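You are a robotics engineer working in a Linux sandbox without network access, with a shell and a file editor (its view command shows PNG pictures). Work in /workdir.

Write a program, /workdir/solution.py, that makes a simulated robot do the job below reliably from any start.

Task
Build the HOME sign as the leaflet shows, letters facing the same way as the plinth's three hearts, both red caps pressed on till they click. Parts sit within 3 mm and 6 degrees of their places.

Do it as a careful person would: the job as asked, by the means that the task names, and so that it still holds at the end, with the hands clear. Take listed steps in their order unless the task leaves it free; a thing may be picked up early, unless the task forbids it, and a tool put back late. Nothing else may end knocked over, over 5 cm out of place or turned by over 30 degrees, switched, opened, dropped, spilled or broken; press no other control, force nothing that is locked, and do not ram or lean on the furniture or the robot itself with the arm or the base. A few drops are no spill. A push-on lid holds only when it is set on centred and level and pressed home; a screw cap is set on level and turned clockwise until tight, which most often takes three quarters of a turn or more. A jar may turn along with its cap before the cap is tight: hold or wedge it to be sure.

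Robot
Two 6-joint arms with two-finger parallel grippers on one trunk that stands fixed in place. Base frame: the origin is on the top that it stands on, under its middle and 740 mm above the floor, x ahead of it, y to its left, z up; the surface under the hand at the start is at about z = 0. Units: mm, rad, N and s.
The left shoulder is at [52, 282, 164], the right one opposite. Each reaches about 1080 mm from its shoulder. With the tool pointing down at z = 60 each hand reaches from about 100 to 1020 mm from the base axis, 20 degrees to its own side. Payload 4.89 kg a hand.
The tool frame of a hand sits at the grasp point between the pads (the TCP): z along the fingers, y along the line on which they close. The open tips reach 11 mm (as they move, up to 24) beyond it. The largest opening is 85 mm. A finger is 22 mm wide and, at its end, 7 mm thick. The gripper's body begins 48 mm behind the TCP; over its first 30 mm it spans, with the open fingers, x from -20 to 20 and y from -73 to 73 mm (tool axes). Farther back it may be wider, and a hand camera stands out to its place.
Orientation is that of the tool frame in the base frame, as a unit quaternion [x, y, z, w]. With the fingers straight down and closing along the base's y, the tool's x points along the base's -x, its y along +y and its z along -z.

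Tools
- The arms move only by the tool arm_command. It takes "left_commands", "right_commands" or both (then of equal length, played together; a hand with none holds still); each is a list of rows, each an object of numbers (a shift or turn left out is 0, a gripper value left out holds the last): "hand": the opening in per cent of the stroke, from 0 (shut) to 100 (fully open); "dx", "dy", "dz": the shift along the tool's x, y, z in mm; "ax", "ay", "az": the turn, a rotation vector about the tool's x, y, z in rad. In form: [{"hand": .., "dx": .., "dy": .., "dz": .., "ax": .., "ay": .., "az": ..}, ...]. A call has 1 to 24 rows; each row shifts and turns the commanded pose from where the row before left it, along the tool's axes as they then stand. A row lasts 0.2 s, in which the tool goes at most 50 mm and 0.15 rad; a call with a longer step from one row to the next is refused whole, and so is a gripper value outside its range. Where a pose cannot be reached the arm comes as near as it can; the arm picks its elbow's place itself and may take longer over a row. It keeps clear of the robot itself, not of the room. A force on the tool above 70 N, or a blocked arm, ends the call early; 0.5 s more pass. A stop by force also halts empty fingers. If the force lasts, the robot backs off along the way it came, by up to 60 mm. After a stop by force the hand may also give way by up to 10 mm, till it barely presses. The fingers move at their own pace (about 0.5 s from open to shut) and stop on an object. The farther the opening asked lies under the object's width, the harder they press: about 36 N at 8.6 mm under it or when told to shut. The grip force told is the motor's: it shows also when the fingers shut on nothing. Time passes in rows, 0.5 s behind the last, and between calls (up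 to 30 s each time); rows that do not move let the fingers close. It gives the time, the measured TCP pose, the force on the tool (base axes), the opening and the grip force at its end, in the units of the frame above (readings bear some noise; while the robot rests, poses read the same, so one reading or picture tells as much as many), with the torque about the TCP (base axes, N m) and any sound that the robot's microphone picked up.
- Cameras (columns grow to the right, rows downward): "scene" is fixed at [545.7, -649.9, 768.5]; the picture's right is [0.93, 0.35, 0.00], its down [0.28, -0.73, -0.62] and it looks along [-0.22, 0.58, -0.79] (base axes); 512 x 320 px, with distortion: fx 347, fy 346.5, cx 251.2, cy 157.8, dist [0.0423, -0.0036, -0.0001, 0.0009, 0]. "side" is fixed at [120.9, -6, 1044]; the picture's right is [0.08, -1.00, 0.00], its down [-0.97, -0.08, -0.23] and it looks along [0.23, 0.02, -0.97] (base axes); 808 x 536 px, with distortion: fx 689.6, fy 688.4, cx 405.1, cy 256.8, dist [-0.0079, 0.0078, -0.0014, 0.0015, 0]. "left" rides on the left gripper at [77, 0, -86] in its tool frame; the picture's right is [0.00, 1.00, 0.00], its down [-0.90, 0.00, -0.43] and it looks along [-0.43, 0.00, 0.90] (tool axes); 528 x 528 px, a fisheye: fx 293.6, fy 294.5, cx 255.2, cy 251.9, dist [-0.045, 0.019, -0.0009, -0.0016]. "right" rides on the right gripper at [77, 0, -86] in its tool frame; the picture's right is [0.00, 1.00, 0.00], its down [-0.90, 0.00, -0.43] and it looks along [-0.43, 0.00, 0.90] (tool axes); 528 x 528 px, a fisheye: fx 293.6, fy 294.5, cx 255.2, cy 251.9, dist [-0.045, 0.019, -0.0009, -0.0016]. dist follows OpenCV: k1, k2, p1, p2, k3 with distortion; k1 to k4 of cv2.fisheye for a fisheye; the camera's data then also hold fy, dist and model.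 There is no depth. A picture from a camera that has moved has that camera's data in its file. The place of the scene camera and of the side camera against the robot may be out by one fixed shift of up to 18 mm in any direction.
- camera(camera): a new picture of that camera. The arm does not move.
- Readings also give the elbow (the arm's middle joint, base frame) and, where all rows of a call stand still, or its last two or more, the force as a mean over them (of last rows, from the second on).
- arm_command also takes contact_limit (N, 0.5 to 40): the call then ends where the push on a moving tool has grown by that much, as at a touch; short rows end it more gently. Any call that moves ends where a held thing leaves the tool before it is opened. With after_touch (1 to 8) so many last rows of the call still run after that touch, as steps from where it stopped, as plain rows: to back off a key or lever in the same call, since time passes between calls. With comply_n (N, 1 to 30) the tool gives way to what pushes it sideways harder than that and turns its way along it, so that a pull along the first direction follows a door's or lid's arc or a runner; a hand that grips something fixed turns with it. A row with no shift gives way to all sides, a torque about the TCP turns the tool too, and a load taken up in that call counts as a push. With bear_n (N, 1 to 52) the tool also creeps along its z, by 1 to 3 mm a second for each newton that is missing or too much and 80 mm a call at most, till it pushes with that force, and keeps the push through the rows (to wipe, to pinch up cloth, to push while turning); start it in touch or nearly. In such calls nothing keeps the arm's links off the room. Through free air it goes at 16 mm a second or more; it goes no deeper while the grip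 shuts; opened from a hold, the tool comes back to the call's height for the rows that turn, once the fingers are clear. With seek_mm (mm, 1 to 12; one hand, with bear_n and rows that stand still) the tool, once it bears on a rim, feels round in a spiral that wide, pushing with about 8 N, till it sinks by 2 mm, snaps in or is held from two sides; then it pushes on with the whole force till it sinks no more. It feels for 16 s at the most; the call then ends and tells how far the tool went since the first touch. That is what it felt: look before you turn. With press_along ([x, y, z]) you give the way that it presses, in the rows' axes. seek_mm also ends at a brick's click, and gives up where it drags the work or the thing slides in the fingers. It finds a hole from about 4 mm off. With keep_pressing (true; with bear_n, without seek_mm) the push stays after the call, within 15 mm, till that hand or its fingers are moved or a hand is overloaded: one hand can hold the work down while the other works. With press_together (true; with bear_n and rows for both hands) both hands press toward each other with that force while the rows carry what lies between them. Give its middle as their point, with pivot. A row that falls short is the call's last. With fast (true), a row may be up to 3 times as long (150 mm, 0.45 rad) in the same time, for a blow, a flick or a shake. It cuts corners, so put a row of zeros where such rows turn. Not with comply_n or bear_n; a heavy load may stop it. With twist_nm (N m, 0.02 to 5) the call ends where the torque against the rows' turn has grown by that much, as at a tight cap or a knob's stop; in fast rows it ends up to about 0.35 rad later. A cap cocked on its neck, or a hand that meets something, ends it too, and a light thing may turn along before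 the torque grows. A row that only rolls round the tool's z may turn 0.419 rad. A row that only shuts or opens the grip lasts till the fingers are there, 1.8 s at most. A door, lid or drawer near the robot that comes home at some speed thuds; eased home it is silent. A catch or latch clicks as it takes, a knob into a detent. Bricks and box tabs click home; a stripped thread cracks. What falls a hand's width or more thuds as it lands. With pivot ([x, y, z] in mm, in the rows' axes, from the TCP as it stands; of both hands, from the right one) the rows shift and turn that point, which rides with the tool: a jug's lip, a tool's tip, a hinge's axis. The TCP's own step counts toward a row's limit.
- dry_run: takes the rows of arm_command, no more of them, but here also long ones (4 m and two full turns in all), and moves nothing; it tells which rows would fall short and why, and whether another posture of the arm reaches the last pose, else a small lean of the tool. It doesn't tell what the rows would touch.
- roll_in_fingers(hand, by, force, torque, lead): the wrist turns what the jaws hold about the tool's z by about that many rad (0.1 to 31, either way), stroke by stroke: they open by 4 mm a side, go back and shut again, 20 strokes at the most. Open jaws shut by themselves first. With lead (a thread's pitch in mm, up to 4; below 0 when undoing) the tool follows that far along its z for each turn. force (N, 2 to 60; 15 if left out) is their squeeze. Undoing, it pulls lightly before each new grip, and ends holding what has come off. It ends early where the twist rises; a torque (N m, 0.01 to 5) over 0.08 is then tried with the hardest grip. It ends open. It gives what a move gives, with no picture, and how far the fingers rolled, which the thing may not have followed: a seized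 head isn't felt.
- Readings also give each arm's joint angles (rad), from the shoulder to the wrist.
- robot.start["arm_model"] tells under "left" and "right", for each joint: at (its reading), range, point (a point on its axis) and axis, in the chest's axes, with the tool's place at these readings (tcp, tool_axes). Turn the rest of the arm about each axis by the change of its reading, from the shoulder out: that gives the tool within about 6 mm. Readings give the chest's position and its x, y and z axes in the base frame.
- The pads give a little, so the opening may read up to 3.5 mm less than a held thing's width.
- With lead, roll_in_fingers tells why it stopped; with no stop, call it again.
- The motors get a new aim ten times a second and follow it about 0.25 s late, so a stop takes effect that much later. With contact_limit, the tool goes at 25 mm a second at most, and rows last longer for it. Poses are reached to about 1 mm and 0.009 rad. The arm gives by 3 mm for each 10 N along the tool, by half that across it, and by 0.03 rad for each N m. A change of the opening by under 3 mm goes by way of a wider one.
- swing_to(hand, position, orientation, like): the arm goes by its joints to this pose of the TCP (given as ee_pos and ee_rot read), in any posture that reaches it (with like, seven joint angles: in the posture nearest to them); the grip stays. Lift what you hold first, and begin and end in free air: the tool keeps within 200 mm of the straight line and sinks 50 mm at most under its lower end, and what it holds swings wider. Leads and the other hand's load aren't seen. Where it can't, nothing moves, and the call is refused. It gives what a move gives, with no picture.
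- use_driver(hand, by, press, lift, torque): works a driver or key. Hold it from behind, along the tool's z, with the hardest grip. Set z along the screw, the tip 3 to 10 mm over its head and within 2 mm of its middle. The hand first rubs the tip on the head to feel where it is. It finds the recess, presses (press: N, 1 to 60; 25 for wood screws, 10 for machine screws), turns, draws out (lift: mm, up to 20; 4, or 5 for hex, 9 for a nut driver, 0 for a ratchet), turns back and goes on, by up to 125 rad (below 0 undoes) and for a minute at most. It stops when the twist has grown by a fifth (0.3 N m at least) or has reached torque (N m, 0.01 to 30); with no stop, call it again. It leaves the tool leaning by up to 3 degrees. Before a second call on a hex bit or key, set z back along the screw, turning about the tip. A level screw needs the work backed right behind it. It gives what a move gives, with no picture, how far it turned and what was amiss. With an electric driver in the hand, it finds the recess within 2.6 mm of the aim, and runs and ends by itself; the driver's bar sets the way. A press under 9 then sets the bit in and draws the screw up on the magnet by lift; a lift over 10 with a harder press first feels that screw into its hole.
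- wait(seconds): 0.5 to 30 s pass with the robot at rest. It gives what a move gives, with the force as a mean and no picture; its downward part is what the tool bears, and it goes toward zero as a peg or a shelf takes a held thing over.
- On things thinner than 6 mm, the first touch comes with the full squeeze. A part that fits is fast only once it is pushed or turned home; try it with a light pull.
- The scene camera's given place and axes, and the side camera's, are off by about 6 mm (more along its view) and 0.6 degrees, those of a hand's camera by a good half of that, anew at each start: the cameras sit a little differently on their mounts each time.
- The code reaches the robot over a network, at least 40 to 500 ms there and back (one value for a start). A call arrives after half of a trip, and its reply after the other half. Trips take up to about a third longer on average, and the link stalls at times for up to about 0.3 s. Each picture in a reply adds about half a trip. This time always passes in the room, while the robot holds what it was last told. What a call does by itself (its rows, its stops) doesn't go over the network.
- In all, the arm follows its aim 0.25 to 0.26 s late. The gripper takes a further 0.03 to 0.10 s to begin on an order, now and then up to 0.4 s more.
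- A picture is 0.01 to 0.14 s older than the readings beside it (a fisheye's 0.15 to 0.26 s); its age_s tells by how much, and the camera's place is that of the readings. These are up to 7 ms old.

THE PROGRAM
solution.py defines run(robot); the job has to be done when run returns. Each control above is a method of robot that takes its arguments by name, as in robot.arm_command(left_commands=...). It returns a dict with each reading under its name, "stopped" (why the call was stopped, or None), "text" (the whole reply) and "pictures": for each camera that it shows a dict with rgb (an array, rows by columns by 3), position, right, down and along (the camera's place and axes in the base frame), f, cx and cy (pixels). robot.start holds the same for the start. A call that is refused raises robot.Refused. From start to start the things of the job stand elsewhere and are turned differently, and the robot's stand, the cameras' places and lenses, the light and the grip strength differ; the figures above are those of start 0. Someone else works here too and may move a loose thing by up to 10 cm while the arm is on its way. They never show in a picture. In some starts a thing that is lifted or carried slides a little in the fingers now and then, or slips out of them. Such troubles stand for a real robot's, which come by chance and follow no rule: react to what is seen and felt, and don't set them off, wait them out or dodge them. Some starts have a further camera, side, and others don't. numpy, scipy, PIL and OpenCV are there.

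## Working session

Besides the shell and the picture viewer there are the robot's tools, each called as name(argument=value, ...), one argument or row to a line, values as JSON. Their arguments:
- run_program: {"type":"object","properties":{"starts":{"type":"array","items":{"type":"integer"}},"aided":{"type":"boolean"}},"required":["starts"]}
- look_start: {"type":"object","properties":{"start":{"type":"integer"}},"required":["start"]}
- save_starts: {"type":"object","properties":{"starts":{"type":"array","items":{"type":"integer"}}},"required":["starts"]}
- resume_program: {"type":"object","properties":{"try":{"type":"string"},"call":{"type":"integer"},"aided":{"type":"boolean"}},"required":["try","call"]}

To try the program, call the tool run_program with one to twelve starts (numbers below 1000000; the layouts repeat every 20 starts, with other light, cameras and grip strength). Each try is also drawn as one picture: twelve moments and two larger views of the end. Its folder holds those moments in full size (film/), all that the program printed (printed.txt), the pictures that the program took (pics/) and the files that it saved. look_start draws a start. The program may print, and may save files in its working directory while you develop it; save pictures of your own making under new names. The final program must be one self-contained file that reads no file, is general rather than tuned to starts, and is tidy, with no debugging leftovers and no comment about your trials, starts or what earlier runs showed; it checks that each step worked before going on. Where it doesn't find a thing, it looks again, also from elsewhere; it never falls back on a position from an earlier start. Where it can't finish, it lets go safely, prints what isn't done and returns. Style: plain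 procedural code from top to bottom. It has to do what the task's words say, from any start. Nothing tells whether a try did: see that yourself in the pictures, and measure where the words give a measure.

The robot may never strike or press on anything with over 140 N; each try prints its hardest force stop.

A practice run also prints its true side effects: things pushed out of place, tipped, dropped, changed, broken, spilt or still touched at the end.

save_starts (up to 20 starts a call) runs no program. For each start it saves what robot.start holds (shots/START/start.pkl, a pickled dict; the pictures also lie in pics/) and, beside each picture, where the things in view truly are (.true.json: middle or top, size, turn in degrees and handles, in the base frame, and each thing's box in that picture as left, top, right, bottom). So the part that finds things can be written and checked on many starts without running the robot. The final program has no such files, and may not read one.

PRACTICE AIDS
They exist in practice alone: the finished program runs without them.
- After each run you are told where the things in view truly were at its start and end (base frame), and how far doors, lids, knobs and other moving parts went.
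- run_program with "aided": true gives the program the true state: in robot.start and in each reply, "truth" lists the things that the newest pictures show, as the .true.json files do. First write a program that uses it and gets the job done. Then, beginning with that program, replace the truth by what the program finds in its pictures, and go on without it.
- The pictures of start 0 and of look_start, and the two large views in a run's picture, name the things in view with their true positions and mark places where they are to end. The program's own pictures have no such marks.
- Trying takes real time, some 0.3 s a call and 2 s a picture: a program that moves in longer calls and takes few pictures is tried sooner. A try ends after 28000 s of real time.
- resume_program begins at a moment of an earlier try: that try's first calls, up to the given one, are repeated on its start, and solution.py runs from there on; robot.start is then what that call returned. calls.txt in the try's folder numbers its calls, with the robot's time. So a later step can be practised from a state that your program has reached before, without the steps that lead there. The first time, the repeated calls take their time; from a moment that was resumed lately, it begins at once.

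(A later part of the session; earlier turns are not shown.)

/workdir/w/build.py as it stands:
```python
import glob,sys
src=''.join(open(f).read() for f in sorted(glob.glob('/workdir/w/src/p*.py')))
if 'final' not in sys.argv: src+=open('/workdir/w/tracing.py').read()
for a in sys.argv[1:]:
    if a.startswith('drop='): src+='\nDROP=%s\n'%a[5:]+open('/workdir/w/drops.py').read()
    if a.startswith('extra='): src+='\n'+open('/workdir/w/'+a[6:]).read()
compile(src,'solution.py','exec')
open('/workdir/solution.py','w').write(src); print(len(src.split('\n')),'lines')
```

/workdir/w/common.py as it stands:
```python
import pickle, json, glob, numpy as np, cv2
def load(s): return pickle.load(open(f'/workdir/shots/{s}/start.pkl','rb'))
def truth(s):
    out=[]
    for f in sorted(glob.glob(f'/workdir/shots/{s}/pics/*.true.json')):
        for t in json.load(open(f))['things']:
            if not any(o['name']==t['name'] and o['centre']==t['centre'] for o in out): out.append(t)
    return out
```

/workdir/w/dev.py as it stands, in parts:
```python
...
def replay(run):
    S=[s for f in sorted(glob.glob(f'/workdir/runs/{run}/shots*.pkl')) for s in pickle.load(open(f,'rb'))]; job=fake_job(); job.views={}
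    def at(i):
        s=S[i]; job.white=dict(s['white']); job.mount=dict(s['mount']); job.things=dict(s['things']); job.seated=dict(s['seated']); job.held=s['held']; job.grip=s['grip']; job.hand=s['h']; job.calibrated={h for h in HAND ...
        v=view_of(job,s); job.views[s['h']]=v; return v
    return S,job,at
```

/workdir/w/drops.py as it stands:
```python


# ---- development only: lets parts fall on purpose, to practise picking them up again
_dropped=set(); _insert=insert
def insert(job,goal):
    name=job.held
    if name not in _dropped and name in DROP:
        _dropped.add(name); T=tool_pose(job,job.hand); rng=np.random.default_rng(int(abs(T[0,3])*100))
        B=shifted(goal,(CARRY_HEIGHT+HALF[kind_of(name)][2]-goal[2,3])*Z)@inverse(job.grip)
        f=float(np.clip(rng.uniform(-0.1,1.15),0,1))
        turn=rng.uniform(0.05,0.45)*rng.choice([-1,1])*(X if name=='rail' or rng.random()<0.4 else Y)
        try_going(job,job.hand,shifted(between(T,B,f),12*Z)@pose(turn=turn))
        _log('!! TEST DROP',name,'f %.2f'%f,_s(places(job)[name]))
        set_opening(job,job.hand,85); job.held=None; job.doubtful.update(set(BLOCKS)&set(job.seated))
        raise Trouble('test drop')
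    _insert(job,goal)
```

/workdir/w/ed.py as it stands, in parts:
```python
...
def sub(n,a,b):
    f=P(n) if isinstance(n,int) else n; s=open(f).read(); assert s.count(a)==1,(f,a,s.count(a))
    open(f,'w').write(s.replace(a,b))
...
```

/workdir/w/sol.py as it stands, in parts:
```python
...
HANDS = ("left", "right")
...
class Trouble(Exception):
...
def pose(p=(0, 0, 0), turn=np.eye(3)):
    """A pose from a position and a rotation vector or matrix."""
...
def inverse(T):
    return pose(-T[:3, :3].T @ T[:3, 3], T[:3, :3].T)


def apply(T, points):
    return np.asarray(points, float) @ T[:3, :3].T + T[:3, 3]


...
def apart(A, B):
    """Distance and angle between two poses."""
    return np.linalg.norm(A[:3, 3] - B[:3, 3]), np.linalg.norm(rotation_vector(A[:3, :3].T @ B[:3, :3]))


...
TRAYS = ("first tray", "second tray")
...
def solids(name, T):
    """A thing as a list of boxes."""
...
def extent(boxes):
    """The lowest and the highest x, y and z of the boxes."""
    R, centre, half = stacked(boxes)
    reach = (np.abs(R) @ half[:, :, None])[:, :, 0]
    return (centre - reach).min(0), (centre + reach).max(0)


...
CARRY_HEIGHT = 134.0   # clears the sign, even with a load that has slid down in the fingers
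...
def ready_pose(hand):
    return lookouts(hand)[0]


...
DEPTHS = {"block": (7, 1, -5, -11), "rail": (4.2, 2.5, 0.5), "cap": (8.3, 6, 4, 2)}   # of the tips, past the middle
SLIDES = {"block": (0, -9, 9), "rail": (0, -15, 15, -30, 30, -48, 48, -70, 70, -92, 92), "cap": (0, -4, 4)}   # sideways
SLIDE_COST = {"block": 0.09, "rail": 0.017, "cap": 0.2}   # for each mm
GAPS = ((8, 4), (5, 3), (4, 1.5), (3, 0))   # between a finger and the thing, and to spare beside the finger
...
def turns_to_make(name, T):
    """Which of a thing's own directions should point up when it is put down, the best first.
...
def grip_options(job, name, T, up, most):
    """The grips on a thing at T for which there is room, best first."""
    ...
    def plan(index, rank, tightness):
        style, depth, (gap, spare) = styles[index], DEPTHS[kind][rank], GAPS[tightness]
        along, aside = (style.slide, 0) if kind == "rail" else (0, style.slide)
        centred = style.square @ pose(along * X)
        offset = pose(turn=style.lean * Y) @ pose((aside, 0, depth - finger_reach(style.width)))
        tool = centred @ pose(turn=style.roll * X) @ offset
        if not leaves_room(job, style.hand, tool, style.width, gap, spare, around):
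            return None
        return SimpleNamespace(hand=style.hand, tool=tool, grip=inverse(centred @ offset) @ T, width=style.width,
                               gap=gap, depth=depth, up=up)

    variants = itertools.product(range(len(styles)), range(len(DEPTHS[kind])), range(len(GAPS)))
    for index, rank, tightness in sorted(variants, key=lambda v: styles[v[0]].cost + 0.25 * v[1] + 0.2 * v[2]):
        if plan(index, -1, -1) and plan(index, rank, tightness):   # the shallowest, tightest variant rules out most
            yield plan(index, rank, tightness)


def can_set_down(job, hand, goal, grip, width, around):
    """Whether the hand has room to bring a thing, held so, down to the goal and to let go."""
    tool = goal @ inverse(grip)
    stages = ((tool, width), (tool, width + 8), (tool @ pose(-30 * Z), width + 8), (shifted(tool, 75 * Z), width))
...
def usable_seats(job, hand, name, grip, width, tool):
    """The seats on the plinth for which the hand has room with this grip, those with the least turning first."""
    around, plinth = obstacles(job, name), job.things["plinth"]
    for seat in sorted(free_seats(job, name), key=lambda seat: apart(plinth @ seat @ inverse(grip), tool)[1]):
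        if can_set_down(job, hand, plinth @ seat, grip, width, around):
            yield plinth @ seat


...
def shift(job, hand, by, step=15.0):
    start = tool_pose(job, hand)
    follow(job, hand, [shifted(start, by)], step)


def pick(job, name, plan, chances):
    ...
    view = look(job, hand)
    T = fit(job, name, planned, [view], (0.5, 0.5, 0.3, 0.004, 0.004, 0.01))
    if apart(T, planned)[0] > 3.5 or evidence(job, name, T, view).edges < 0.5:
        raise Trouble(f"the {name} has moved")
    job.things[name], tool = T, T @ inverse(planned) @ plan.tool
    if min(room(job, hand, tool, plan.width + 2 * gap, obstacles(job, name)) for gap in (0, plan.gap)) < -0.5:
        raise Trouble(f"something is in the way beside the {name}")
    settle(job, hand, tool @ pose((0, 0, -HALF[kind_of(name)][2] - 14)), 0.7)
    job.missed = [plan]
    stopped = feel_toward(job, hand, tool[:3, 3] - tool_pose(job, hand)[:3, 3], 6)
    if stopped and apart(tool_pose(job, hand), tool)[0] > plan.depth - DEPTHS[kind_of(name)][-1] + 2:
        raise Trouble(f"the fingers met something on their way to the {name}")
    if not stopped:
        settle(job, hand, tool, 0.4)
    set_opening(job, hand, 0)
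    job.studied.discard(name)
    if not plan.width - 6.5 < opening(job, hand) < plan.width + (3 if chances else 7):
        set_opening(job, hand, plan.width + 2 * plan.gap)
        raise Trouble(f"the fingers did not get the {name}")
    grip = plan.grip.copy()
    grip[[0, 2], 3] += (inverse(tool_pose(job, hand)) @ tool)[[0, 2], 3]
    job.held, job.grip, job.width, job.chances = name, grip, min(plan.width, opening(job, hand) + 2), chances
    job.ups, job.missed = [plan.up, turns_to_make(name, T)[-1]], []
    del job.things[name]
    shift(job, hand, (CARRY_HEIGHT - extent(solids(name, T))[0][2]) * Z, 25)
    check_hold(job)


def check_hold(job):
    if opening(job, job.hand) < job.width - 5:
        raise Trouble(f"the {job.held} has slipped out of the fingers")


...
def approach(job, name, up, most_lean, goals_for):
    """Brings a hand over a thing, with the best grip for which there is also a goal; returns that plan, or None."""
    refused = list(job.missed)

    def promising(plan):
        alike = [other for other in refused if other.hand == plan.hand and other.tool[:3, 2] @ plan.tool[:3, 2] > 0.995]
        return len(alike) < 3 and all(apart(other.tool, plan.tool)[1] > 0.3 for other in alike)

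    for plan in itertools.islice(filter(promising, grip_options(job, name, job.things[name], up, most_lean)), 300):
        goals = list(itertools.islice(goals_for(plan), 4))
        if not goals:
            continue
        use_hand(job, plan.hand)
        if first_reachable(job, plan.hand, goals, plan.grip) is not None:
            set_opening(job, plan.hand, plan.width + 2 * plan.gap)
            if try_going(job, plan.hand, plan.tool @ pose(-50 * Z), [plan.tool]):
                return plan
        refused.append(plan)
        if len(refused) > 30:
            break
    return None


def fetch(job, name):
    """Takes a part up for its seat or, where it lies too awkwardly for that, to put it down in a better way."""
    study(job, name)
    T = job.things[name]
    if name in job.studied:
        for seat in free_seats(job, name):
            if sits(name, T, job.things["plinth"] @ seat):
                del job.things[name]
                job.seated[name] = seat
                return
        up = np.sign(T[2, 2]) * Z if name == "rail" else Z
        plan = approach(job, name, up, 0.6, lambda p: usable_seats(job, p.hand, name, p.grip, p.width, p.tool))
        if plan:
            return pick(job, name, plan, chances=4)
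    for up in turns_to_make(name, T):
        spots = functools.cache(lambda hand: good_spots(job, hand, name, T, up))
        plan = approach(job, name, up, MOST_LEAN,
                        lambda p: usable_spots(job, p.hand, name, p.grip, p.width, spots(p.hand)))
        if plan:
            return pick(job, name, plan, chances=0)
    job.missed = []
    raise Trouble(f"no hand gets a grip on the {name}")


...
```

```bash
cd /workdir; sed -n 255,275p runs/023_start187/log.txt | cut -c1-260; cat w/dev.py; cat w/src/p2_shapes.py | sed -n 1,130p
```

```text
     picture 60 right T(370.8 -111.8 134.3|y168.6 t1.7)
      sits rail True [-0.33  0.51  0.24] deg [-0.01 -0.05  0.12] {'shown': 0.75, 'edges': 0.97, 'colour': 0.95, 'hole': 0.0}
> fetch  first cap  @365
  > study  first cap  @365
    > park  right  @365
     picture 61 left T(220.6 -297.0 60.5|y175.0 t0.2)
     picture 62 left T(250.2 -357.2 100.7|y0.1 t0.1)
     picture 63 left T(240.6 -307.2 60.6|y152.7 t0.2)
   studied first cap T(208.6 -355.6 15.3|y-142.9 t0.1) err [ 0.59 -0.63  0.35] yaw -12.9 (true tilt 0) [0.83, 0.93]
  > park  left  @383
     cmd right 1 {} stop:  pos [ 345.8 -149.4  299.2] F [0.  0.4 0.1] w 30.2 t 700.6
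  > pick  first cap plan(right T(220.4 -354.1 34.5|y-172.9 t32.0) w22 gap4 grip[ 0.   -0.   22.53]) {'chances': 4} @391
     picture 64 right T(245.7 -351.2 76.0|y-173.1 t31.9)
     settle 0.7 calls 2 from [12.31  1.09 20.83] to [-0.19  0.29  0.63] mrad [-4.7   1.46  2.86]
       cmd right 7 {'contact_limit': 6} stop:  pos [ 220.6 -352.8   34.4] F [ 0.1 -0.6 -0.4] w 30.2 t 711.7
     settle 0.4 calls 1 from [0.09 1.11 0.  ] to [0.09 0.11 0.4 ] mrad [ 2.42 -2.51  5.  ]
       cmd right 1 {} stop:  pos [ 221.4 -353.5   35.9] F [-0.2  0.6  4.2] w 19.9 t 714.1
       cmd right 9 {} stop: stopped in row 4 (right hand): the held thing left the tool pos [ 220.2 -354.3   57.6] F [ 0.2  1.1 -0.8] w 0.0 t 715.5
    !! TROUBLE the right hand did not arrive: stopped in row 4 (right hand): the held thing left the tool; the commanded pose is now the measured one
> recover   @399
     cmd right 1 {} stop:  pos [ 220. -354.  190.] F [-0.2  0.   0.5] w 85.0 t 722.6
import sys, pickle, glob, time, re
import numpy as np, cv2
np.set_printoptions(suppress=True,linewidth=200,precision=2)
src=''.join(open(f).read() for f in sorted(glob.glob('/workdir/w/src/p*.py')))
open('/workdir/w/sol.py','w').write(src)
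from sol import *
from common import load, truth
CORNERS=np.array(list(itertools.product((-1,1),repeat=3)),float)
def fake_job():
    j=SimpleNamespace(white={},mount={h:np.eye(4) for h in HANDS},things={},seated={},held=None,studied=set(),calibrated=set(HANDS),hand=None,missed=[],heading=np.zeros(3),arm=read_arm(load(0)))
    return j
def view_of(job,s):
    T=s['T'] if 'T' in s else pose(*s['pose']); h=s['h']; w=s['w'] if 'w' in s else s['st'][h+'_grip_width']
    job.reading={h+'_ee_pos':T[:3,3],h+'_ee_rot':Rotation.from_matrix(T[:3,:3]).as_quat(),h+'_grip_width':w}
    return make_view(job,h,s['pic'])
NAMES={'sign plinth':'plinth','black letter block':'H block','white letter block':'heart block','blue letter block':'M block','purple letter block':'E block','sign rail':'rail','letter tray':'first tray','rail tray':'second tray','sign leaflet':'leaflet'}
def true_things(tr):
    out={}
    for t in tr:
        n=NAMES.get(t['name'])
        if t['name']=='red dowel cap':
            if any(np.allclose(out[c][:2,3],t['centre'][:2]) for c in CAPS if c in out): continue
            n=CAPS[CAPS[0] in out]
        if n is None: continue
        T=pose(t['centre'],np.radians(t['yaw'])*Z)
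        if n=='plinth': T[2,3]=19
        if n=='leaflet': T=pose((*t['centre'][:2],0),(np.radians(t['yaw'])+np.pi/2)*Z)@pose((-96.5,0,0))
        out[n]=T
    return out
def draw(job,v,things,k=2,im=None):
    im=cv2.resize(np.clip(v.rgb[...,::-1],0,255).astype(np.uint8),None,fx=k,fy=k,interpolation=cv2.INTER_CUBIC)
    cam=camera_pose(job,v)
    def dots(P,col):
        for u in project(v.lens,cam,P):
            if abs(u).max()<2000: cv2.circle(im,(int((u[0]*k+(k-1)/2)*16),int((u[1]*k+(k-1)/2)*16)),14,col,-1,cv2.LINE_AA,4)
    for n,T in things.items():
        if n=='boxes':
            for B,h in T:
                for a,b in itertools.combinations(CORNERS,2):
                    if (a!=b).sum()==1: dots(apply(B,h*(a+np.linspace(0,1,25)[:,None]*(b-a))),(255,255,0))
            continue
        if n=='leaflet':
            dots(apply(T,np.linspace(-210,210,60)[:,None]*Y),(0,255,255))
            for s in(-210,210): dots(apply(T@pose(turn=-LEAFLET_SLOPE*Y),np.linspace(0,LEAFLET_LENGTH,40)[:,None]*X+s*Y),(0,255,255))
            continue
        P=apply(T,outline(kind_of(n),apply(inverse(T),cam[:3,3]))[0]); ok=visible(job,v,P,n)
        dots(P[ok],(0,255,0)); dots(P[~ok],(255,0,255))
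    return im
def sheet(ims,cols,f='a.png'):
    h=max(i.shape[0] for i in ims); w=max(i.shape[1] for i in ims)
    ims=[np.pad(i,((0,h-i.shape[0]),(0,w-i.shape[1]),(0,0))) for i in ims]
    ims+=[ims[0]*0]*(-len(ims)%cols)
    cv2.imwrite('/workdir/w/'+f,np.vstack([np.hstack(ims[i:i+cols]) for i in range(0,len(ims),cols)]))
def replay(run):
    S=[s for f in sorted(glob.glob(f'/workdir/runs/{run}/shots*.pkl')) for s in pickle.load(open(f,'rb'))]; job=fake_job(); job.views={}
    def at(i):
        s=S[i]; job.white=dict(s['white']); job.mount=dict(s['mount']); job.things=dict(s['things']); job.seated=dict(s['seated']); job.held=s['held']; job.grip=s['grip']; job.hand=s['h']; job.calibrated={h for h in HANDS if abs(job.mount[h]-np.eye(4)).max()>0}
        v=view_of(job,s); job.views[s['h']]=v; return v
    return S,job,at

# ---------------------------------------------------------------- the kit

BLOCKS = {"H block": -78.0, "heart block": -26.0, "M block": 26.0, "E block": 78.0}   # dowel's x on the plinth
CAPS = ("first cap", "second cap")
PARTS = (*BLOCKS, "rail", *CAPS)
TRAYS = ("first tray", "second tray")
COLOUR = {"plinth": "brown", "H block": "black", "heart block": "white", "M block": "blue", "E block": "purple",
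          "rail": "brown", "first cap": "red", "second cap": "red", "first tray": "green", "second tray": "green"}
HALF = {"plinth": (120, 42.5, 15), "block": (22, 22, 22), "rail": (108, 13, 6), "cap": (11, 11, 10.5),
        "tray": (140, 160, 8)}
HALF = {kind: np.array(half, float) for kind, half in HALF.items()}
REST_HEIGHT = {"plinth": 19.0, "block": 24.5, "rail": 15.0, "cap": 13.0, "tray": 8.0}   # of the middle, roughly
EDGE_RADIUS = {"plinth": 1.2, "block": 0.8, "rail": 0.7, "tray": 0.5}
HOLES = {"block": [(0.0, 4.75)], "rail": [(-78.0, 4.95), (78.0, 4.95)], "cap": [(0.0, 4.05)]}   # x and radius
STROKES = {"H block": (6.5, [[(-9, -14), (-9, 14)], [(9, -14), (9, 14)], [(-9, 0), (9, 0)]]),   # pen width, lines
           "heart block": (16, [[(-8, 6), (0, -5), (8, 6)]]),
           "M block": (6.5, [[(-12, -14), (-12, 13), (0, -6), (12, 13), (12, -14)]]),
           "E block": (6.5, [[(8, 13), (-9, 13), (-9, -13), (8, -13)], [(-9, 0), (7, 0)]]),
           "plinth": (8, [[(x - 3.5, 2.5), (x, -2.5), (x + 3.5, 2.5)] for x in (-26, 0, 26)])}
DOWEL_RADIUS = 4.0
TRAY_FLOOR, TRAY_RIM = 5.0, 4.5
LEAFLET_WIDTH, LEAFLET_LENGTH, LEAFLET_SLOPE = 420.0, 322.0, np.radians(55)
CAMERA_MOUNT = pose((77, 0, -86), [[0, -0.9026, -0.4305], [1, 0, 0], [0, -0.4305, 0.9026]])


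def kind_of(name):
    return name.split()[-1]


def dowel_tip(x):
    """Height of a dowel's tip over the plinth's middle: the outer two are long."""
    return 80.0 if abs(x) > 50 else 45.0


def box(T, low, high):
    """A box between two corners given in the frame T, as its pose and half size."""
    low, high = np.array(low, float), np.array(high, float)
    return T @ pose((low + high) / 2), np.abs(high - low) / 2


ROBOT_BODY = [box(pose(), (-100, -50, 0), (50, 50, 25)), box(pose(), (-60, -30, 0), (30, 30, 1100))] \
    + [box(pose((60, y, 0)), (-85, -85, 0), (85, 85, 230)) for y in (-420, 420)]


def solids(name, T):
    """A thing as a list of boxes."""
    kind = kind_of(name)
    if kind == "leaflet":
        depth, half = LEAFLET_LENGTH * np.cos(LEAFLET_SLOPE), LEAFLET_WIDTH / 2
        return [box(T @ pose(turn=-LEAFLET_SLOPE * Y), (0, -half, -150), (LEAFLET_LENGTH, half, 0)),
                box(T, (depth + 15, -1500, 0), (depth + 300, 1500, 1500))]   # the wall behind it
    hx, hy, hz = HALF[kind]
    if kind == "tray":
        boxes = [box(T, (-hx, -hy, -hz), (hx, hy, TRAY_FLOOR - hz))]
        for s in (-1, 1):   # the rims, and the two ribs that a tray may have
            boxes += [box(T, (s * hx, -hy, -hz), (s * (hx - TRAY_RIM), hy, hz)),
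                      box(T, (-hx, s * hy, -hz), (hx, s * (hy - TRAY_RIM), hz)),
                      box(T, (s * 41, -50, -hz), (s * 49, 50, 5))]
        return boxes
    boxes = [(T, HALF[kind])]
    if kind == "plinth":
        r = DOWEL_RADIUS
        boxes += [box(T, (x - r, -r, hz), (x + r, r, dowel_tip(x))) for x in BLOCKS.values()]
    return boxes


def seats(name):
    """The poses on the plinth in which a part is in its place."""
    if name in BLOCKS:
        return [pose((BLOCKS[name], 0, 37))]
    if name == "rail":
        return [pose((0, 0, 65), turn) for turn in Rotation.create_group("D2").as_matrix()]
    return [pose((x, 0, 82.3), yaw * Z) for x in (-78, 78) for yaw in np.arange(24) * np.pi / 12]


def finger_reach(width):
    """How far the fingertips stand out beyond the TCP: they swing on links as they close."""
    return np.sqrt(57.15 ** 2 - (width / 2 - 4.9) ** 2) - 32.3


def finger_solids(T, width):
    """The fingers and the gripper's front as boxes."""
    y, tip = width / 2, finger_reach(width)
    boxes = [box(T, (-20, -73, -78), (20, 73, -53))]
    for s in (-1, 1):
        boxes += [box(T, (-11, s * y, tip - 38), (11, s * (y + 7.5), tip)),
                  box(T, (-11, s * (y + 7), tip - 38), (11, s * (y + 14), tip - 13)),
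                  box(T, (-19, s * (y - 2), -48), (19, s * (y + 31), tip - 40))]
    return boxes


def hand_solids(T, width):
    """The whole hand as boxes: fingers, body, camera and the case on the far side."""
    return finger_solids(T, width) + [box(T, (-42, -45, -245), (42, 45, -70)), box(T, (40, -24, -130), (104, 24, -66)),
                                      box(T, (-85, -30, -150), (-40, 30, -80))]


def arm_solids(arm, hand, q):
    """Upper arm, forearm and wrist as boxes."""
    upper = pose(arm.base, -q[0] * Z) @ pose(turn=q[1] * Y)
    fore = upper @ pose(arm.upper * Z, q[2] * Y)
    wrist = fore @ pose(arm.fore * Z, -q[3] * Y)
    boxes = [box(upper, (-60, -200, -40), (60, -75, arm.upper + 60)),
             box(fore, (-55, -75, -60), (55, 55, arm.fore + 45)),
             box(wrist, (-50, -arm.offset - 45, -50), (arm.wrist + 45, 0, 50))]
    return [(mirrored(hand, T), half) for T, half in boxes]


def stacked(boxes):
    poses = np.array([T for T, _ in boxes])
    return poses[:, :3, :3], poses[:, :3, 3], np.array([half for _, half in boxes])


def extent(boxes):
    """The lowest and the highest x, y and z of the boxes."""
    R, centre, half = stacked(boxes)
    reach = (np.abs(R) @ half[:, :, None])[:, :, 0]
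    return (centre - reach).min(0), (centre + reach).max(0)


def behind(eye, points, boxes, grow):
    """Which points the boxes hide from the eye."""
    R, centre, half = stacked(boxes)
    start = (eye - centre)[:, None] @ R
    way = (points - eye)[None] @ R
    way = np.where(np.abs(way) < 1e-9, 1e-9, way)
    reach = (half[:, None] + grow) * np.sign(way)
    enter, leave = ((-reach - start) / way).max(2), ((reach - start) / way).min(2)
    return np.any((enter < leave) & (enter < 1) & (leave > 0), axis=0)
```

```bash
cd /workdir/w; cat > t29.py <<'EOF'
from dev import *
import sol
S,job,at=replay('023_start187')
v=at(63)
job.things['first cap']=pose((208.6,-355.6,15.3),np.radians(-142.9)*Z)
for n,T in job.things.items(): print(n,T[:3,3],np.degrees(np.arctan2(T[1,0],T[0,0])).round())
T=job.things['first cap']
print('cap in trays',[apply(inverse(job.things[t]),T[:3,3]) for t in TRAYS])
for h in HANDS:
    P=ready_pose(h); job.reading.update({h+'_ee_pos':P[:3,3],h+'_ee_rot':Rotation.from_matrix(P[:3,:3]).as_quat(),h+'_grip_width':85})
import collections
C=collections.Counter(); t=time.time()
for i,p in enumerate(grip_options(job,'first cap',T,Z,1.0)):
    key=(p.hand,p.depth,round(np.degrees(np.arccos(-p.tool[2,2]))))
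    if key not in C: print(i,key,p.gap,p.tool[:3,3],p.grip[:3,3],'%.0fs'%(time.time()-t))
    C[key]+=1
print(C)
EOF
python3 t29.py; python3 t28.py | grep cap | cut -c1-300
```

```text
leaflet [546. -48.   0.] 0.0
first tray [344.82 222.79   7.95] 99.0
plinth [ 368.45 -110.58   18.92] -12.0
second tray [ 352.58 -385.39    7.96] 91.0
first cap [ 208.6 -355.6   15.3] -143.0
second cap [ 228.98 -309.49   12.63] 2.0
cap in trays [array([-551.89,  220.24,    7.36]), array([ 32.49, 143.4 ,   7.34])]
0 ('right', 2, 40) 5 [ 222.95 -357.59   32.57] [ 0.    0.   22.54] 5s
1 ('right', 2, 32) 4 [ 220.45 -354.12   34.41] [ 0.    0.   22.53] 5s
3 ('left', 2, 32) 4 [ 220.45 -354.12   34.41] [ 0.    0.   22.53] 5s
5 ('left', 2, 24) 3 [ 217.7  -354.47   35.89] [-0.    0.   22.53] 6s
10 ('left', 2, 40) 5 [ 222.95 -357.59   32.57] [ 0.    0.   22.54] 6s
14 ('right', 2, 24) 3 [ 217.7  -354.47   35.89] [-0.    0.   22.53] 6s
29 ('left', 4, 16) 3 [ 218.03 -354.43   33.94] [-4.    0.   20.53] 7s
32 ('left', 2, 16) 4 [ 218.58 -354.36   35.86] [-4.    0.   22.53] 7s
36 ('right', 4, 40) 4 [ 218.66 -354.35   33.6 ] [-4.    0.   20.53] 7s
40 ('right', 2, 16) 4 [ 218.58 -354.36   35.86] [-4.    0.   22.53] 7s
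41 ('right', 6, 48) 3 [ 219.61 -354.23   30.67] [-4.    0.   18.53] 7s
45 ('right', 4, 48) 4 [ 221.09 -354.04   32.01] [-4.    0.   20.53] 7s
49 ('left', 4, 40) 4 [ 218.66 -354.35   33.6 ] [-4.    0.   20.53] 8s
54 ('right', 2, 48) 5 [ 222.54 -357.53   33.35] [-4.    0.   22.54] 8s
76 ('left', 6, 48) 3 [ 219.61 -354.23   30.67] [-4.    0.   18.53] 8s
86 ('left', 4, 48) 4 [ 221.09 -354.04   32.01] [-4.    0.   20.53] 8s
103 ('left', 2, 48) 5 [ 222.54 -357.53   33.35] [-4.    0.   22.54] 8s
Counter({('left', 2, 40): 17, ('right', 2, 32): 16, ('left', 2, 32): 16, ('right', 2, 40): 12, ('left', 2, 24): 10, ('right', 2, 24): 10, ('left', 4, 40): 6, ('right', 2, 48): 6, ('left', 2, 48): 6, ('right', 4, 40): 5, ('right', 4, 48): 4, ('left', 4, 48): 4, ('left', 2, 16): 3, ('left', 4, 16): 2, ('right', 2, 16): 2, ('right', 6, 48): 1, ('left', 6, 48): 1})
('cap', 16.0, 0, False) 104 bad 2 [('fingers met somet', 1), ('right hand does n', 1)] 
('cap', 16.0, 0, True) 1 bad 0 [] [(0, '21.7', 'ok')]
('cap', 16.0, 4, False) 1 bad 0 [] [(0, '22.1', 'ok')]
('cap', 19.0, 0, False) 4 bad 0 [] [(16, '20.9', 'ok'), (16, '21.2', 'ok'), (8, '21.0', 'ok'), (16, '21.6', 'ok')]
('cap', 19.0, 0, True) 3 bad 0 [] [(24, '21.6', 'ok'), (8, '21.6', 'ok'), (16, '22.0', 'ok')]
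('cap', 21.0, 0, False) 4 bad 0 [] [(16, '21.9', 'ok'), (32, '21.3', 'ok'), (16, '21.7', 'ok'), (24, '22.2', 'ok')]
('cap', 21.0, 0, True) 12 bad 1 [('drop@3', 1)] [(32, '22.1', 'ok'), (32, '21.6', 'ok'), (32, '21.9', 'ok'), (18, '21.1', 'ok'), (32, '20.8', 'ok'), (32, '21.9', 'ok'), (24, '22.0', 'ok'), (32, '22.3', 'ok'), (32, '21.9', 'ok'), (32, '22.3', 'ok'), (32, '21.8', 'ok'), (32, '18.7', 'drop@3')]
('cap', 23.0, 0, False) 8 bad 4 [('drop@4', 3), ('fingers met somet', 1)] [(24, '20.5', 'ok'), (24, '22.0', 'ok'), (24, '19.9', 'ok'), (32, '19.9', 'drop@4'), (32, '20.3', 'drop@4'), (40, '20.0', 'drop@4'), (32, None, 'finger'), (24, '20.0', 'ok')]
('cap', 24.0, 0, False) 1 bad 0 [] [(24, '20.1', 'ok')]
('cap', 24.0, 0, True) 1 bad 0 [] [(25, '21.2', 'ok')]
('cap', 25.0, 4, True) 2 bad 2 [('fingers did not g', 1), ('second cap has mo', 1)] [(26, '10.5', 'finger'), (25, None, 'second')]
('cap', 26.0, 3, True) 1 bad 1 [('fingers did not g', 1)] [(40, '0.7', 'finger')]
```

```bash
cd /workdir/w; cat ed.py; cat > e.py <<'EOF'
from ed import *
sub(5,'''SLIDES = {"block"''','''SLIGHT_COST = 1.5   # of the shallowest grip on a cap, which may squeeze it out by its dome
SLIDES = {"block"''')
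sub(5,'''        return SimpleNamespace(hand=style.hand, tool=tool, grip=inverse(centred @ offset) @ T, width=style.width,
                               gap=gap, depth=depth, up=up)

    variants = itertools.product(range(len(styles)), range(len(DEPTHS[kind])), range(len(GAPS)))
    for index, rank, tightness in sorted(variants, key=lambda v: styles[v[0]].cost + 0.25 * v[1] + 0.2 * v[2]):
''','''        return SimpleNamespace(hand=style.hand, tool=tool, grip=inverse(centred @ offset) @ T, width=style.width,
                               gap=gap, depth=depth, up=up, slight=slight(rank), place=T)

    def slight(rank):
        return kind == "cap" and DEPTHS[kind][rank] == DEPTHS[kind][-1]

    def cost(index, rank, tightness):
        return styles[index].cost + 0.25 * rank + SLIGHT_COST * slight(rank) + 0.2 * tightness

    variants = itertools.product(range(len(styles)), range(len(DEPTHS[kind])), range(len(GAPS)))
    for index, rank, tightness in sorted(variants, key=lambda variant: cost(*variant)):
''')
sub(6,'''    job.missed = [plan]
''','''    job.missed.append(plan)
''')
sub(6,'''    job.ups, job.missed = [plan.up, turns_to_make(name, T)[-1]], []
    del job.things[name]
    shift(job, hand, (CARRY_HEIGHT - extent(solids(name, T))[0][2]) * Z, 25)
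    check_hold(job)
''','''    job.ups = [plan.up, turns_to_make(name, T)[-1]]
    del job.things[name]
    shift(job, hand, (CARRY_HEIGHT - extent(solids(name, T))[0][2]) * Z, 25)
    check_hold(job)
    job.missed = []
''')
sub(7,'''    refused = list(job.missed)
''','''    refused = [plan for plan in job.missed if apart(plan.place, job.things[name])[0] < 12]
''')
sub(7,'''        plan = approach(job, name, up, 0.6, lambda p: usable_seats(job, p.hand, name, p.grip, p.width, p.tool))
''','''        plan = approach(job, name, up, 0.6,
                        lambda p: [] if p.slight else usable_seats(job, p.hand, name, p.grip, p.width, p.tool))
''')
EOF
python3 e.py; python3 t29.py | tail -19 | head -9
```

```text
import re,glob
def P(n): return glob.glob('/workdir/w/src/p%d_*.py'%n)[0]
def sub(n,a,b):
    f=P(n) if isinstance(n,int) else n; s=open(f).read(); assert s.count(a)==1,(f,a,s.count(a))
    open(f,'w').write(s.replace(a,b))
def block(n,name,new):
    f=P(n); s=open(f).read()
    m=re.search(r'^def %s\(.*?(?=^\n\n|\Z)'%name,s,re.S|re.M); assert m,name
    open(f,'w').write(s[:m.start()]+(new.strip('\n')+'\n'+s[m.end():] if new else s[m.end()+2:]))
cap in trays [array([-551.89,  220.24,    7.36]), array([ 32.49, 143.4 ,   7.34])]
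0 ('left', 4, 16) 3 [ 218.03 -354.43   33.94] [-4.    0.   20.53] 5s
2 ('right', 4, 40) 4 [ 218.66 -354.35   33.6 ] [-4.    0.   20.53] 6s
3 ('right', 6, 48) 3 [ 219.61 -354.23   30.67] [-4.    0.   18.53] 6s
5 ('right', 4, 48) 4 [ 221.09 -354.04   32.01] [-4.    0.   20.53] 6s
7 ('left', 4, 40) 4 [ 218.66 -354.35   33.6 ] [-4.    0.   20.53] 6s
13 ('left', 6, 48) 3 [ 219.61 -354.23   30.67] [-4.    0.   18.53] 6s
16 ('left', 4, 48) 4 [ 221.09 -354.04   32.01] [-4.    0.   20.53] 6s
23 ('right', 2, 40) 5 [ 222.95 -357.59   32.57] [ 0.    0.   22.54] 6s
```

```bash
cd /workdir/w; nproc; (timeout 550 python3 t5.py cap 1 against > o1.txt 2>&1 &  timeout 550 python3 t5.py cap 2 against > o2.txt 2>&1 & wait); cat o1.txt o2.txt | cut -c1-200
```

```text
2
/workdir/w/t5.py:58: RuntimeWarning: invalid value encountered in arccos
  job.log[-1]+='>%.0f'%(np.degrees(np.arccos(-(spot@inverse(job.grip))[2,2])))
0 first cap [368.  21.  10.] [154.   0.   0.] near -6 plinth: ok r0>0 r7>7 r32>33 r0>nan r0>53 SEAT r0 198s
1 first cap [ 219. -284.   15.] [180.   0.   0.] near -4 second tray: ok l0>0 l48>43 l8>45 SEAT l0 97s
4 first cap [ 382. -234.   15.] [154.   0.   0.] near -2 second tray: ok r0>0 r32>33 l32>32 SEAT l0 30s
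8 first cap [372. -15.  10.] [154.   0.   0.] near -5 plinth: ok r0>7 r32>33 r32>32 SEAT r0 17s
10 first cap [ 239. -259.   15.] [180.   0.   0.] near -1 second tray: ok l0>0 r40>51 l16>48 SEAT l0 24s
11 first cap [ 100. -324.   11.] [90.  0.  0.] near 52 plinth: no hand gets a grip on the first cap  16s
1 first cap [262. -95.  10.] [180.   0.   0.] near -3 plinth: ok r0>0 l48>43 l8>45 SEAT l0 115s
3 first cap [ 347. -275.   10.] [154.   0.   0.] near -6 second tray: ok r0>0 r32>33 r32>32 SEAT r0 24s
5 first cap [ 339. -270.   15.] [180.   0.   0.] near -5 second tray: ok r0>0 r40>51 r32>32 SEAT r0 27s
10 first cap [287. -92.  10.] [154.   0.   0.] near 4 plinth: ok r0>0 r32>33 r8>56 SEAT r0 19s
/workdir/w/t5.py:58: RuntimeWarning: invalid value encountered in arccos
  job.log[-1]+='>%.0f'%(np.degrees(np.arccos(-(spot@inverse(job.grip))[2,2])))
15 first cap [398. -68.  10.] [180.   0.   0.] near -1 plinth: ok r0>0 l48>43 l8>56 SEAT l0 59s
```

```bash
cd /workdir; python3 w/build.py
```

```text
1809 lines
```

run_program(
  starts=[187,207],
  aided=true,
)

```text
start 187: the program ran to its end; ended at 948 s after 582 calls; force stops 0; side effects: none; picture: runs/024_start187/film.png
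truly, at the start (base frame, mm): sign plinth middle [368.0, -110.0, 50.0], turned -12.0 degrees; black letter block middle [318.0, 147.0, 27.0], turned 155.0 degrees; white letter block middle [352.0, 316.0, 27.0], turned 139.0 degrees; blue letter block middle [255.0, 5.0, 22.0], turned -49.0 degrees; purple letter block middle [257.0, 294.0, 27.0], turned 41.0 degrees; sign rail middle [315.0, -457.0, 16.0], turned 15.0 degrees; red dowel cap middle [230.0, -310.0, 15.0], turned -88.0 degrees; red dowel cap middle [208.0, -355.0, 15.0], turned -130.0 degrees; sign leaflet middle [644.0, -44.0, 133.0], turned -90.0 degrees; rail tray middle [352.0, -385.0, 8.0], turned -89.0 degrees; letter tray middle [344.0, 224.0, 8.0], turned -81.0 degrees
truly, at the end (base frame, mm): sign plinth middle [368.0, -110.0, 50.0], turned -12.0 degrees; black letter block middle [292.0, -95.0, 56.0], turned -9.0 degrees; white letter block middle [343.0, -105.0, 56.0], turned -12.0 degrees; blue letter block middle [393.0, -115.0, 56.0], turned -12.0 degrees; purple letter block middle [444.0, -126.0, 56.0], turned -12.0 degrees; sign rail middle [369.0, -111.0, 84.0], turned 168.0 degrees; red dowel cap middle [292.0, -95.0, 101.0], turned -88.0 degrees; red dowel cap middle [445.0, -126.0, 101.0], turned -124.0 degrees; rail tray middle [352.0, -385.0, 8.0], turned -89.0 degrees; sign leaflet middle [644.0, -44.0, 133.0], turned -90.0 degrees
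the sign is built

start 207: the program ran to its end; ended at 639 s after 403 calls; force stops 0; side effects: none; picture: runs/024_start207/film.png
truly, at the start (base frame, mm): sign plinth middle [368.0, -110.0, 50.0], turned -12.0 degrees; black letter block middle [318.0, 147.0, 27.0], turned 155.0 degrees; white letter block middle [352.0, 316.0, 27.0], turned 139.0 degrees; blue letter block middle [255.0, 5.0, 22.0], turned -49.0 degrees; purple letter block middle [257.0, 294.0, 27.0], turned 41.0 degrees; sign rail middle [315.0, -457.0, 16.0], turned 15.0 degrees; red dowel cap middle [230.0, -310.0, 15.0], turned -88.0 degrees; red dowel cap middle [208.0, -355.0, 15.0], turned -130.0 degrees; sign leaflet middle [644.0, -44.0, 133.0], turned -90.0 degrees; rail tray middle [352.0, -385.0, 8.0], turned -89.0 degrees; letter tray middle [344.0, 224.0, 8.0], turned -81.0 degrees
truly, at the end (base frame, mm): sign plinth middle [368.0, -111.0, 50.0], turned -11.0 degrees; black letter block middle [292.0, -96.0, 56.0], turned -12.0 degrees; white letter block middle [343.0, -105.0, 56.0], turned -11.0 degrees; blue letter block middle [393.0, -116.0, 56.0], turned -11.0 degrees; purple letter block middle [445.0, -127.0, 56.0], turned -11.0 degrees; sign rail middle [368.0, -110.0, 84.0], turned -12.0 degrees; red dowel cap middle [444.0, -126.0, 101.0], turned -86.0 degrees; red dowel cap middle [292.0, -95.0, 101.0], turned -139.0 degrees; rail tray middle [352.0, -385.0, 8.0], turned -89.0 degrees; sign leaflet middle [644.0, -44.0, 133.0], turned -90.0 degrees
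the sign is built
```

```bash
cd /workdir; for s in 187 207; do echo == $s; grep -n "> pick\|TROUBLE\|heard\|squar" runs/024_start$s/log.txt | cut -c1-200; done; grep -n -A34 "> pick  first cap" runs/024_start207/log.txt | cut -c1-220
```

```text
== 187
51:  > pick  H block plan(left T(318.7 146.4 42.0|y65.6 t0.2) w44 gap8 grip[ 0.    0.   15.23]) {'chances': 4} @93
84:  > pick  heart block plan(left T(352.2 315.5 42.4|y-41.1 t0.1) w44 gap8 grip[ 0.    0.   15.23]) {'chances': 4} @142
119:  > pick  M block plan(left T(255.4 4.6 37.3|y130.9 t0.0) w44 gap8 grip[ 0.    0.   15.23]) {'chances': 4} @190
153:  > pick  E block plan(right T(257.9 294.2 42.5|y40.2 t0.0) w44 gap8 grip[ 0.    0.   15.23]) {'chances': 4} @238
190:  > pick  rail plan(right T(315.7 -459.1 36.6|y14.7 t6.7) w26 gap8 grip[-0.    0.   20.07]) {'chances': 4} @283
197:    !! TROUBLE the right hand did not arrive: stopped in row 8 (right hand): the held thing left the tool; the commanded pose is now the measured one
202:> square_up  H block  @297
205:> square_up  heart block  @301
208:> square_up  M block  @305
211:> square_up  E block  @309
220:  > pick  rail plan(right T(289.1 -459.9 32.4|y-174.5 t8.0) w26 gap8 grip[-29.71   0.    17.6 ]) {'chances': 4} @325
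227:    !! TROUBLE the right hand did not arrive: stopped in row 7 (right hand): the held thing left the tool; the commanded pose is now the measured one
232:> square_up  H block  @343
235:> square_up  heart block  @347
238:> square_up  M block  @351
241:> square_up  E block  @355
250:  > pick  rail plan(right T(288.6 -460.6 32.9|y6.0 t8.0) w26 gap8 grip[29.71 -0.   17.6 ]) {'chances': 4} @372
268:  !! TROUBLE the rail did not go onto its dowel
280:    !! TROUBLE the right hand did not arrive: stopped in row 7 (right hand): the held thing left the tool; the commanded pose is now the measured one
285:> square_up  H block  @423
288:> square_up  heart block  @427
291:> square_up  M block  @431
294:> square_up  E block  @435
303:  > pick  rail plan(right T(295.7 39.1 27.8|y-174.6 t0.5) w26 gap5 grip[ 0.   -0.   21.77]) {'chances': 4} @451
335:  > pick  first cap plan(left T(230.6 -310.2 31.3|y108.7 t0.0) w22 gap8 grip[ 0.    0.   16.23]) {'chances': 4} @496
353:     cmd left 8 {'bear_n': 11} stop:  pos [291.8 -95.1 114.9] F [-2.5 -1.6  8.7] w 22.0 t 842.0 heard: snap
364:  > pick  second cap plan(right T(219.4 -356.5 33.2|y176.2 t32.0) w22 gap3 grip[ 0.    0.   20.54]) {'chances': 4} @535
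382:     cmd right 8 {'bear_n': 11} stop:  pos [ 456.6 -125.7  116.9] F [-1.8 -0.7  8.9] w 21.9 t 922.3 heard: snap
386:> square_up  H block  @564
389:> square_up  heart block  @568
392:> square_up  M block  @572
395:> square_up  E block  @576
== 207
50:  > pick  H block plan(left T(355.1 194.3 42.3|y62.7 t0.2) w44 gap8 grip[ 0.   -0.   15.23]) {'chances': 4} @93
83:  > pick  heart block plan(left T(351.9 315.9 42.4|y-41.1 t0.3) w44 gap8 grip[-0.    0.   15.23]) {'chances': 4} @138
114:  > pick  M block plan(left T(255.0 5.4 37.5|y131.0 t0.1) w44 gap8 grip[ 0.   -0.   15.23]) {'chances': 4} @181
147:  > pick  E block plan(right T(256.9 294.3 42.5|y40.3 t0.2) w44 gap8 grip[-0.   -0.   15.23]) {'chances': 4} @228
183:  > pick  rail plan(right T(314.8 -458.7 38.1|y-165.3 t5.6) w26 gap8 grip[ 0.    0.   21.77]) {'chances': 4} @271
214:  > pick  first cap plan(left T(217.3 -353.8 34.0|y8.7 t16.0) w22 gap3 grip[-4.   -0.   20.54]) {'chances': 4} @317
232:     cmd left 8 {'bear_n': 11} stop:  pos [301.3 -94.6 118.3] F [-5.6  2.3 10.8] w 21.0 t 553.4 heard: snap
242:  > pick  second cap plan(left T(230.3 -309.8 31.4|y87.1 t0.0) w22 gap8 grip[-0.    0.   16.24]) {'chances': 4} @357
260:     cmd left 8 {'bear_n': 11} stop:  pos [ 444.6 -125.5  116.2] F [ 0.1 -1.1 10.4] w 20.8 t 605.6 heard: snap
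264:> square_up  H block  @381
267:> square_up  heart block  @385
270:> square_up  M block  @389
273:> square_up  E block  @393
214:  > pick  first cap plan(left T(217.3 -353.8 34.0|y8.7 t16.0) w22 gap3 grip[-4.   -0.   20.54]) {'chances': 4} @317
215-     picture 52 left T(231.3 -350.1 80.4|y8.5 t16.0)
216-     settle 0.7 calls 3 from [ 7.3   2.8  22.85] to [-0.4   0.5   0.35] mrad [0.93 2.72 3.82]
217-       cmd left 7 {'contact_limit': 6} stop:  pos [ 218.  -353.8   33. ] F [0.2 0.1 0.6] w 27.6 t 528.8
218-     settle 0.4 calls 4 from [ 0.67  0.16 -1.  ] to [0.07 0.06 0.1 ] mrad [ 1.79  2.78 -4.36]
219-       cmd left 1 {} stop:  pos [ 217.4 -353.9   34.1] F [ 0.4  0.3 -0.2] w 21.2 t 534.3
220-> insert  T(290.8 -95.2 101.2|y168.5 t0.0)  @330
221-  > line_up  T(-78.0 0.0 82.3|y180.0 t0.0)  @330
222-     picture 53 left T(300.0 -94.6 164.5|y3.7 t15.8)
223-     grip [-4.3   0.07 20.66] tilt(y) -16.0 {'shown': 0.54, 'edges': 0.97, 'colour': 0.95, 'hole': 0.0} plinth T(367.2 -110.8 18.9|y-11.5 t0.0) {'shown': 0.38, 'edges': 0.78, 'colour': 0.99, 'hole': 0.0}
224-     settle calls 2 from [-1.11 -0.3  32.41] to [-0.41  0.2  -0.19] mrad [-3.37  3.46  1.28]
225-     picture 54 left T(300.7 -94.1 131.9|y3.6 t16.2)
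226-     grip [-4.76  0.01 20.46] tilt(y) -16.0 {'shown': 0.54, 'edges': 1.0, 'colour': 0.95, 'hole': 0.0} plinth T(367.7 -110.5 18.9|y-11.5 t0.0) {'shown': 0.17, 'edges': 0.92, 'colour': 1.0, 'hole': 0.0}
227-     settle calls 2 from [-0.89  0.43  0.12] to [0.11 0.33 0.22] mrad [ 1.11 -3.67  2.95]
228-   height over 12.38
229-     cmd left 4 {'contact_limit': 8} stop: stopped in row 4 (left hand): TOUCH pos [301.3 -94.7 120.2] F [-1.1  0.   2. ] w 21.2 t 551.1
230-   height over 0.64
231-   height over 0.64
232-     cmd left 8 {'bear_n': 11} stop:  pos [301.3 -94.6 118.3] F [-5.6  2.3 10.8] w 21.0 t 553.4 heard: snap
233-  > let_go   @342
234-       cmd left 1 {} stop:  pos [301.3 -94.5 118.2] F [ 0.9 -0.1 -0.2] w 30.4 t 554.9
235-       cmd left 1 {} stop:  pos [311.1 -94.1 145.4] F [0.3 0.4 0.1] w 85.1 t 558.1
236-> fetch  second cap  @345
237-  > study  second cap  @345
238-     picture 55 left T(240.2 -312.1 58.0|y-22.6 t0.3)
239-     picture 56 left T(228.1 -297.7 61.4|y89.9 t0.1)
240-   studied second cap T(230.3 -309.8 15.2|y162.1 t0.0) err [0.27 0.2  0.17] yaw -109.9 (true tilt 0) [0.98, 1.0]
241-     cmd left 1 {} stop:  pos [ 228.1 -297.7   61.3] F [ 0.8  0.  -0.3] w 38.0 t 574.8
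242-  > pick  second cap plan(left T(230.3 -309.8 31.4|y87.1 t0.0) w22 gap8 grip[-0.    0.   16.24]) {'chances': 4} @357
243-     picture 57 left T(232.4 -309.5 80.3|y87.2 t0.2)
244-     settle 0.7 calls 2 from [ 2.09  0.06 24.5 ] to [-0.01  0.26 -0.7 ] mrad [0.25 2.6  2.71]
245-       cmd left 6 {'contact_limit': 6} stop:  pos [ 230.9 -309.9   31.5] F [ 0.6 -0.2 -0.6] w 38.0 t 584.5
246-     settle 0.4 calls 1 from [ 0.59 -0.33  0.2 ] to [0.19 0.07 0.  ] mrad [ 0.11 -3.05 -2.94]
247-       cmd left 1 {} stop:  pos [ 230.5 -309.5   31.2] F [ 0.6 -0.2 -0.3] w 20.8 t 586.7
248-> insert  T(444.3 -126.2 101.2|y168.5 t0.0)  @366
```

```bash
cd /workdir; sed -n '184,200p;244,284p' runs/024_start187/log.txt | cut -c1-250
```

```text
  > study  rail  @270
     picture 45 right T(319.3 -462.2 126.3|y-67.4 t0.1)
      stock: first cap from T(232.4 -321.9 11.8|y-11.6 t0.0) T(228.5 -305.4 12.0|y12.0 t0.0) err [-1.53  4.6  -2.98] yaw 100.0 (true tilt 0)
     picture 46 right T(319.2 -451.9 128.1|y45.0 t0.2)
   studied rail T(315.1 -456.9 16.7|y14.5 t6.9) err [0.06 0.15 0.7 ] yaw -0.5 (true tilt 8) [0.78, 0.94]
     cmd right 1 {} stop:  pos [ 319.2 -451.9  128. ] F [ 0.7 -0.3 -0.5] w 42.3 t 481.8
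  > pick  rail plan(right T(315.7 -459.1 36.6|y14.7 t6.7) w26 gap8 grip[-0.    0.   20.07]) {'chances': 4} @283
     picture 47 right T(316.7 -466.4 85.3|y14.6 t6.9)
     settle 0.7 calls 2 from [ 0.37 -5.03 28.84] to [0.37 0.37 0.34] mrad [-1.91 -2.89 -1.12]
       cmd right 6 {'contact_limit': 6} stop:  pos [ 315.1 -458.4   36.2] F [-0.2  0.   1.1] w 42.3 t 493.7
     settle 0.4 calls 2 from [-0.64  0.7  -0.4 ] to [-0.04  0.    0.2 ] mrad [-1.91 -2.89 -1.12]
       cmd right 1 {} stop:  pos [ 315.7 -459.1   36.9] F [-0.2 -0.2 -0.4] w 26.0 t 497.3
       cmd right 9 {} stop: stopped in row 8 (right hand): the held thing left the tool pos [ 314.9 -459.5  146.6] F [-0.3 -0.4 -0.4] w 0.0 t 499.6
    !! TROUBLE the right hand did not arrive: stopped in row 8 (right hand): the held thing left the tool; the commanded pose is now the measured one
> recover   @292
     cmd right 1 {} stop:  pos [ 314.3 -459.6  190.6] F [-0.3  0.6  0. ] w 84.7 t 505.4
   picture 48 right T(314.3 -459.6 190.6|y14.6 t6.3)
> fetch  rail  @359
  > study  rail  @359
     picture 61 right T(310.3 -456.2 121.7|y157.5 t0.3)
     picture 62 right T(315.7 -464.1 123.7|y-90.2 t0.5)
   studied rail T(315.5 -457.7 11.4|y6.0 t0.1) err [0.46 0.27 0.37] yaw 0.0 (true tilt 0) [0.88, 0.94]
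     cmd right 1 {} stop:  pos [ 315.7 -464.1  123.6] F [0.6 0.7 1. ] w 42.1 t 613.1
  > pick  rail plan(right T(288.6 -460.6 32.9|y6.0 t8.0) w26 gap8 grip[29.71 -0.   17.6 ]) {'chances': 4} @372
     picture 63 right T(293.9 -459.9 83.9|y6.3 t8.0)
     settle 0.7 calls 2 from [ 2.48  0.11 31.2 ] to [-0.22 -0.59 -0.2 ] mrad [-1.08  1.9  -4.6 ]
       cmd right 5 {'contact_limit': 6} stop:  pos [ 289.1 -460.1   31.9] F [-1.5 -0.1  0. ] w 42.1 t 631.6
     settle 0.4 calls 6 from [ 0.47  0.21 -1.  ] to [0.07 0.21 0.5 ] mrad [ 5.08  4.23 -1.05]
       cmd right 1 {} stop:  pos [ 288.7 -460.1   33.5] F [ 0.1 -1.   1. ] w 26.5 t 639.9
> insert  T(368.7 -110.5 83.9|y-11.7 t0.0)  @386
  > line_up  T(-0.0 0.0 65.0|y0.0 t0.0)  @386
     picture 64 right T(341.7 -103.7 159.9|y-11.9 t7.8)
     grip [29.69  0.56 26.03] tilt(y) 0.9 {'shown': 0.81, 'edges': 0.95, 'colour': 0.85, 'hole': 0.0} plinth T(368.6 -110.5 18.9|y-11.7 t0.0) {'shown': 0.35, 'edges': 0.85, 'colour': 0.99, 'hole': 0.0}
     settle calls 4 from [ 2.49  0.59 25.47] to [ 0.19 -0.31  0.07] mrad [-2.22 -2.36  2.08]
     picture 65 right T(339.4 -104.6 134.5|y-11.5 t1.1)
     grip [29.96  0.02 26.29] tilt(y) 1.1 {'shown': 0.8, 'edges': 0.93, 'colour': 0.94, 'hole': 0.0} plinth T(368.6 -110.9 18.9|y-11.8 t0.0) {'shown': 0.34, 'edges': 0.96, 'colour': 1.0, 'hole': 0.0}
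     settle calls 3 from [ 0.71 -0.15 -0.08] to [-0.39  0.15  0.02] mrad [-1.78  2.8   2.3 ]
   height over 24.95
     cmd right 7 {'contact_limit': 8} stop: stopped in row 3 (right hand): TOUCH pos [ 337.4 -104.   130.6] F [-0.4  0.5  0.9] w 26.5 t 669.6
   height over 20.95
   height over 20.95
  !! TROUBLE the rail did not go onto its dowel
> recover   @401
   picture 66 right T(338.4 -104.6 189.3|y-11.5 t0.9)
    stock: first cap from T(227.1 -306.0 11.7|y11.2 t0.0) T(227.0 -314.1 11.1|y8.8 t0.0) err [-3.   -4.11 -3.94] yaw 96.8 (true tilt 0)
> study  plinth  @405
   picture 67 right T(550.4 38.7 300.3|y-40.9 t0.3)
   picture 68 right T(254.6 10.5 196.1|y-139.0 t0.3)
   faces [T(368.1 -110.7 18.9|y-11.8 t0.0),10.00]
 studied plinth T(368.1 -110.7 18.9|y-11.8 t0.0) err [ 0.15 -0.69 -0.14] yaw 0.2 (true tilt 0) [0.83, 0.92]
> insert  T(368.2 -110.7 83.9|y168.2 t0.0)  @414
  > line_up  T(0.0 0.0 65.0|y-180.0 t0.0)  @414
       cmd right 10 {} stop: stopped in row 7 (right hand): the held thing left the tool pos [343.3 -69.  176.6] F [ 0.4  0.  -0.5] w 0.0 t 696.3
    !! TROUBLE the right hand did not arrive: stopped in row 7 (right hand): the held thing left the tool; the commanded pose is now the measured one
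> recover   @416
     cmd right 1 {} stop:  pos [341.8 -68.2 189.9] F [-0.4 -0.2  0.7] w 85.2 t 701.8
   picture 69 right T(341.8 -68.2 189.9|y-171.1 t1.2)
    stock: rail new T(297.4 36.8 12.3|y5.4 t0.2) err [ 2.44 -2.23  6.29] yaw -179.6 (true tilt 0)
```

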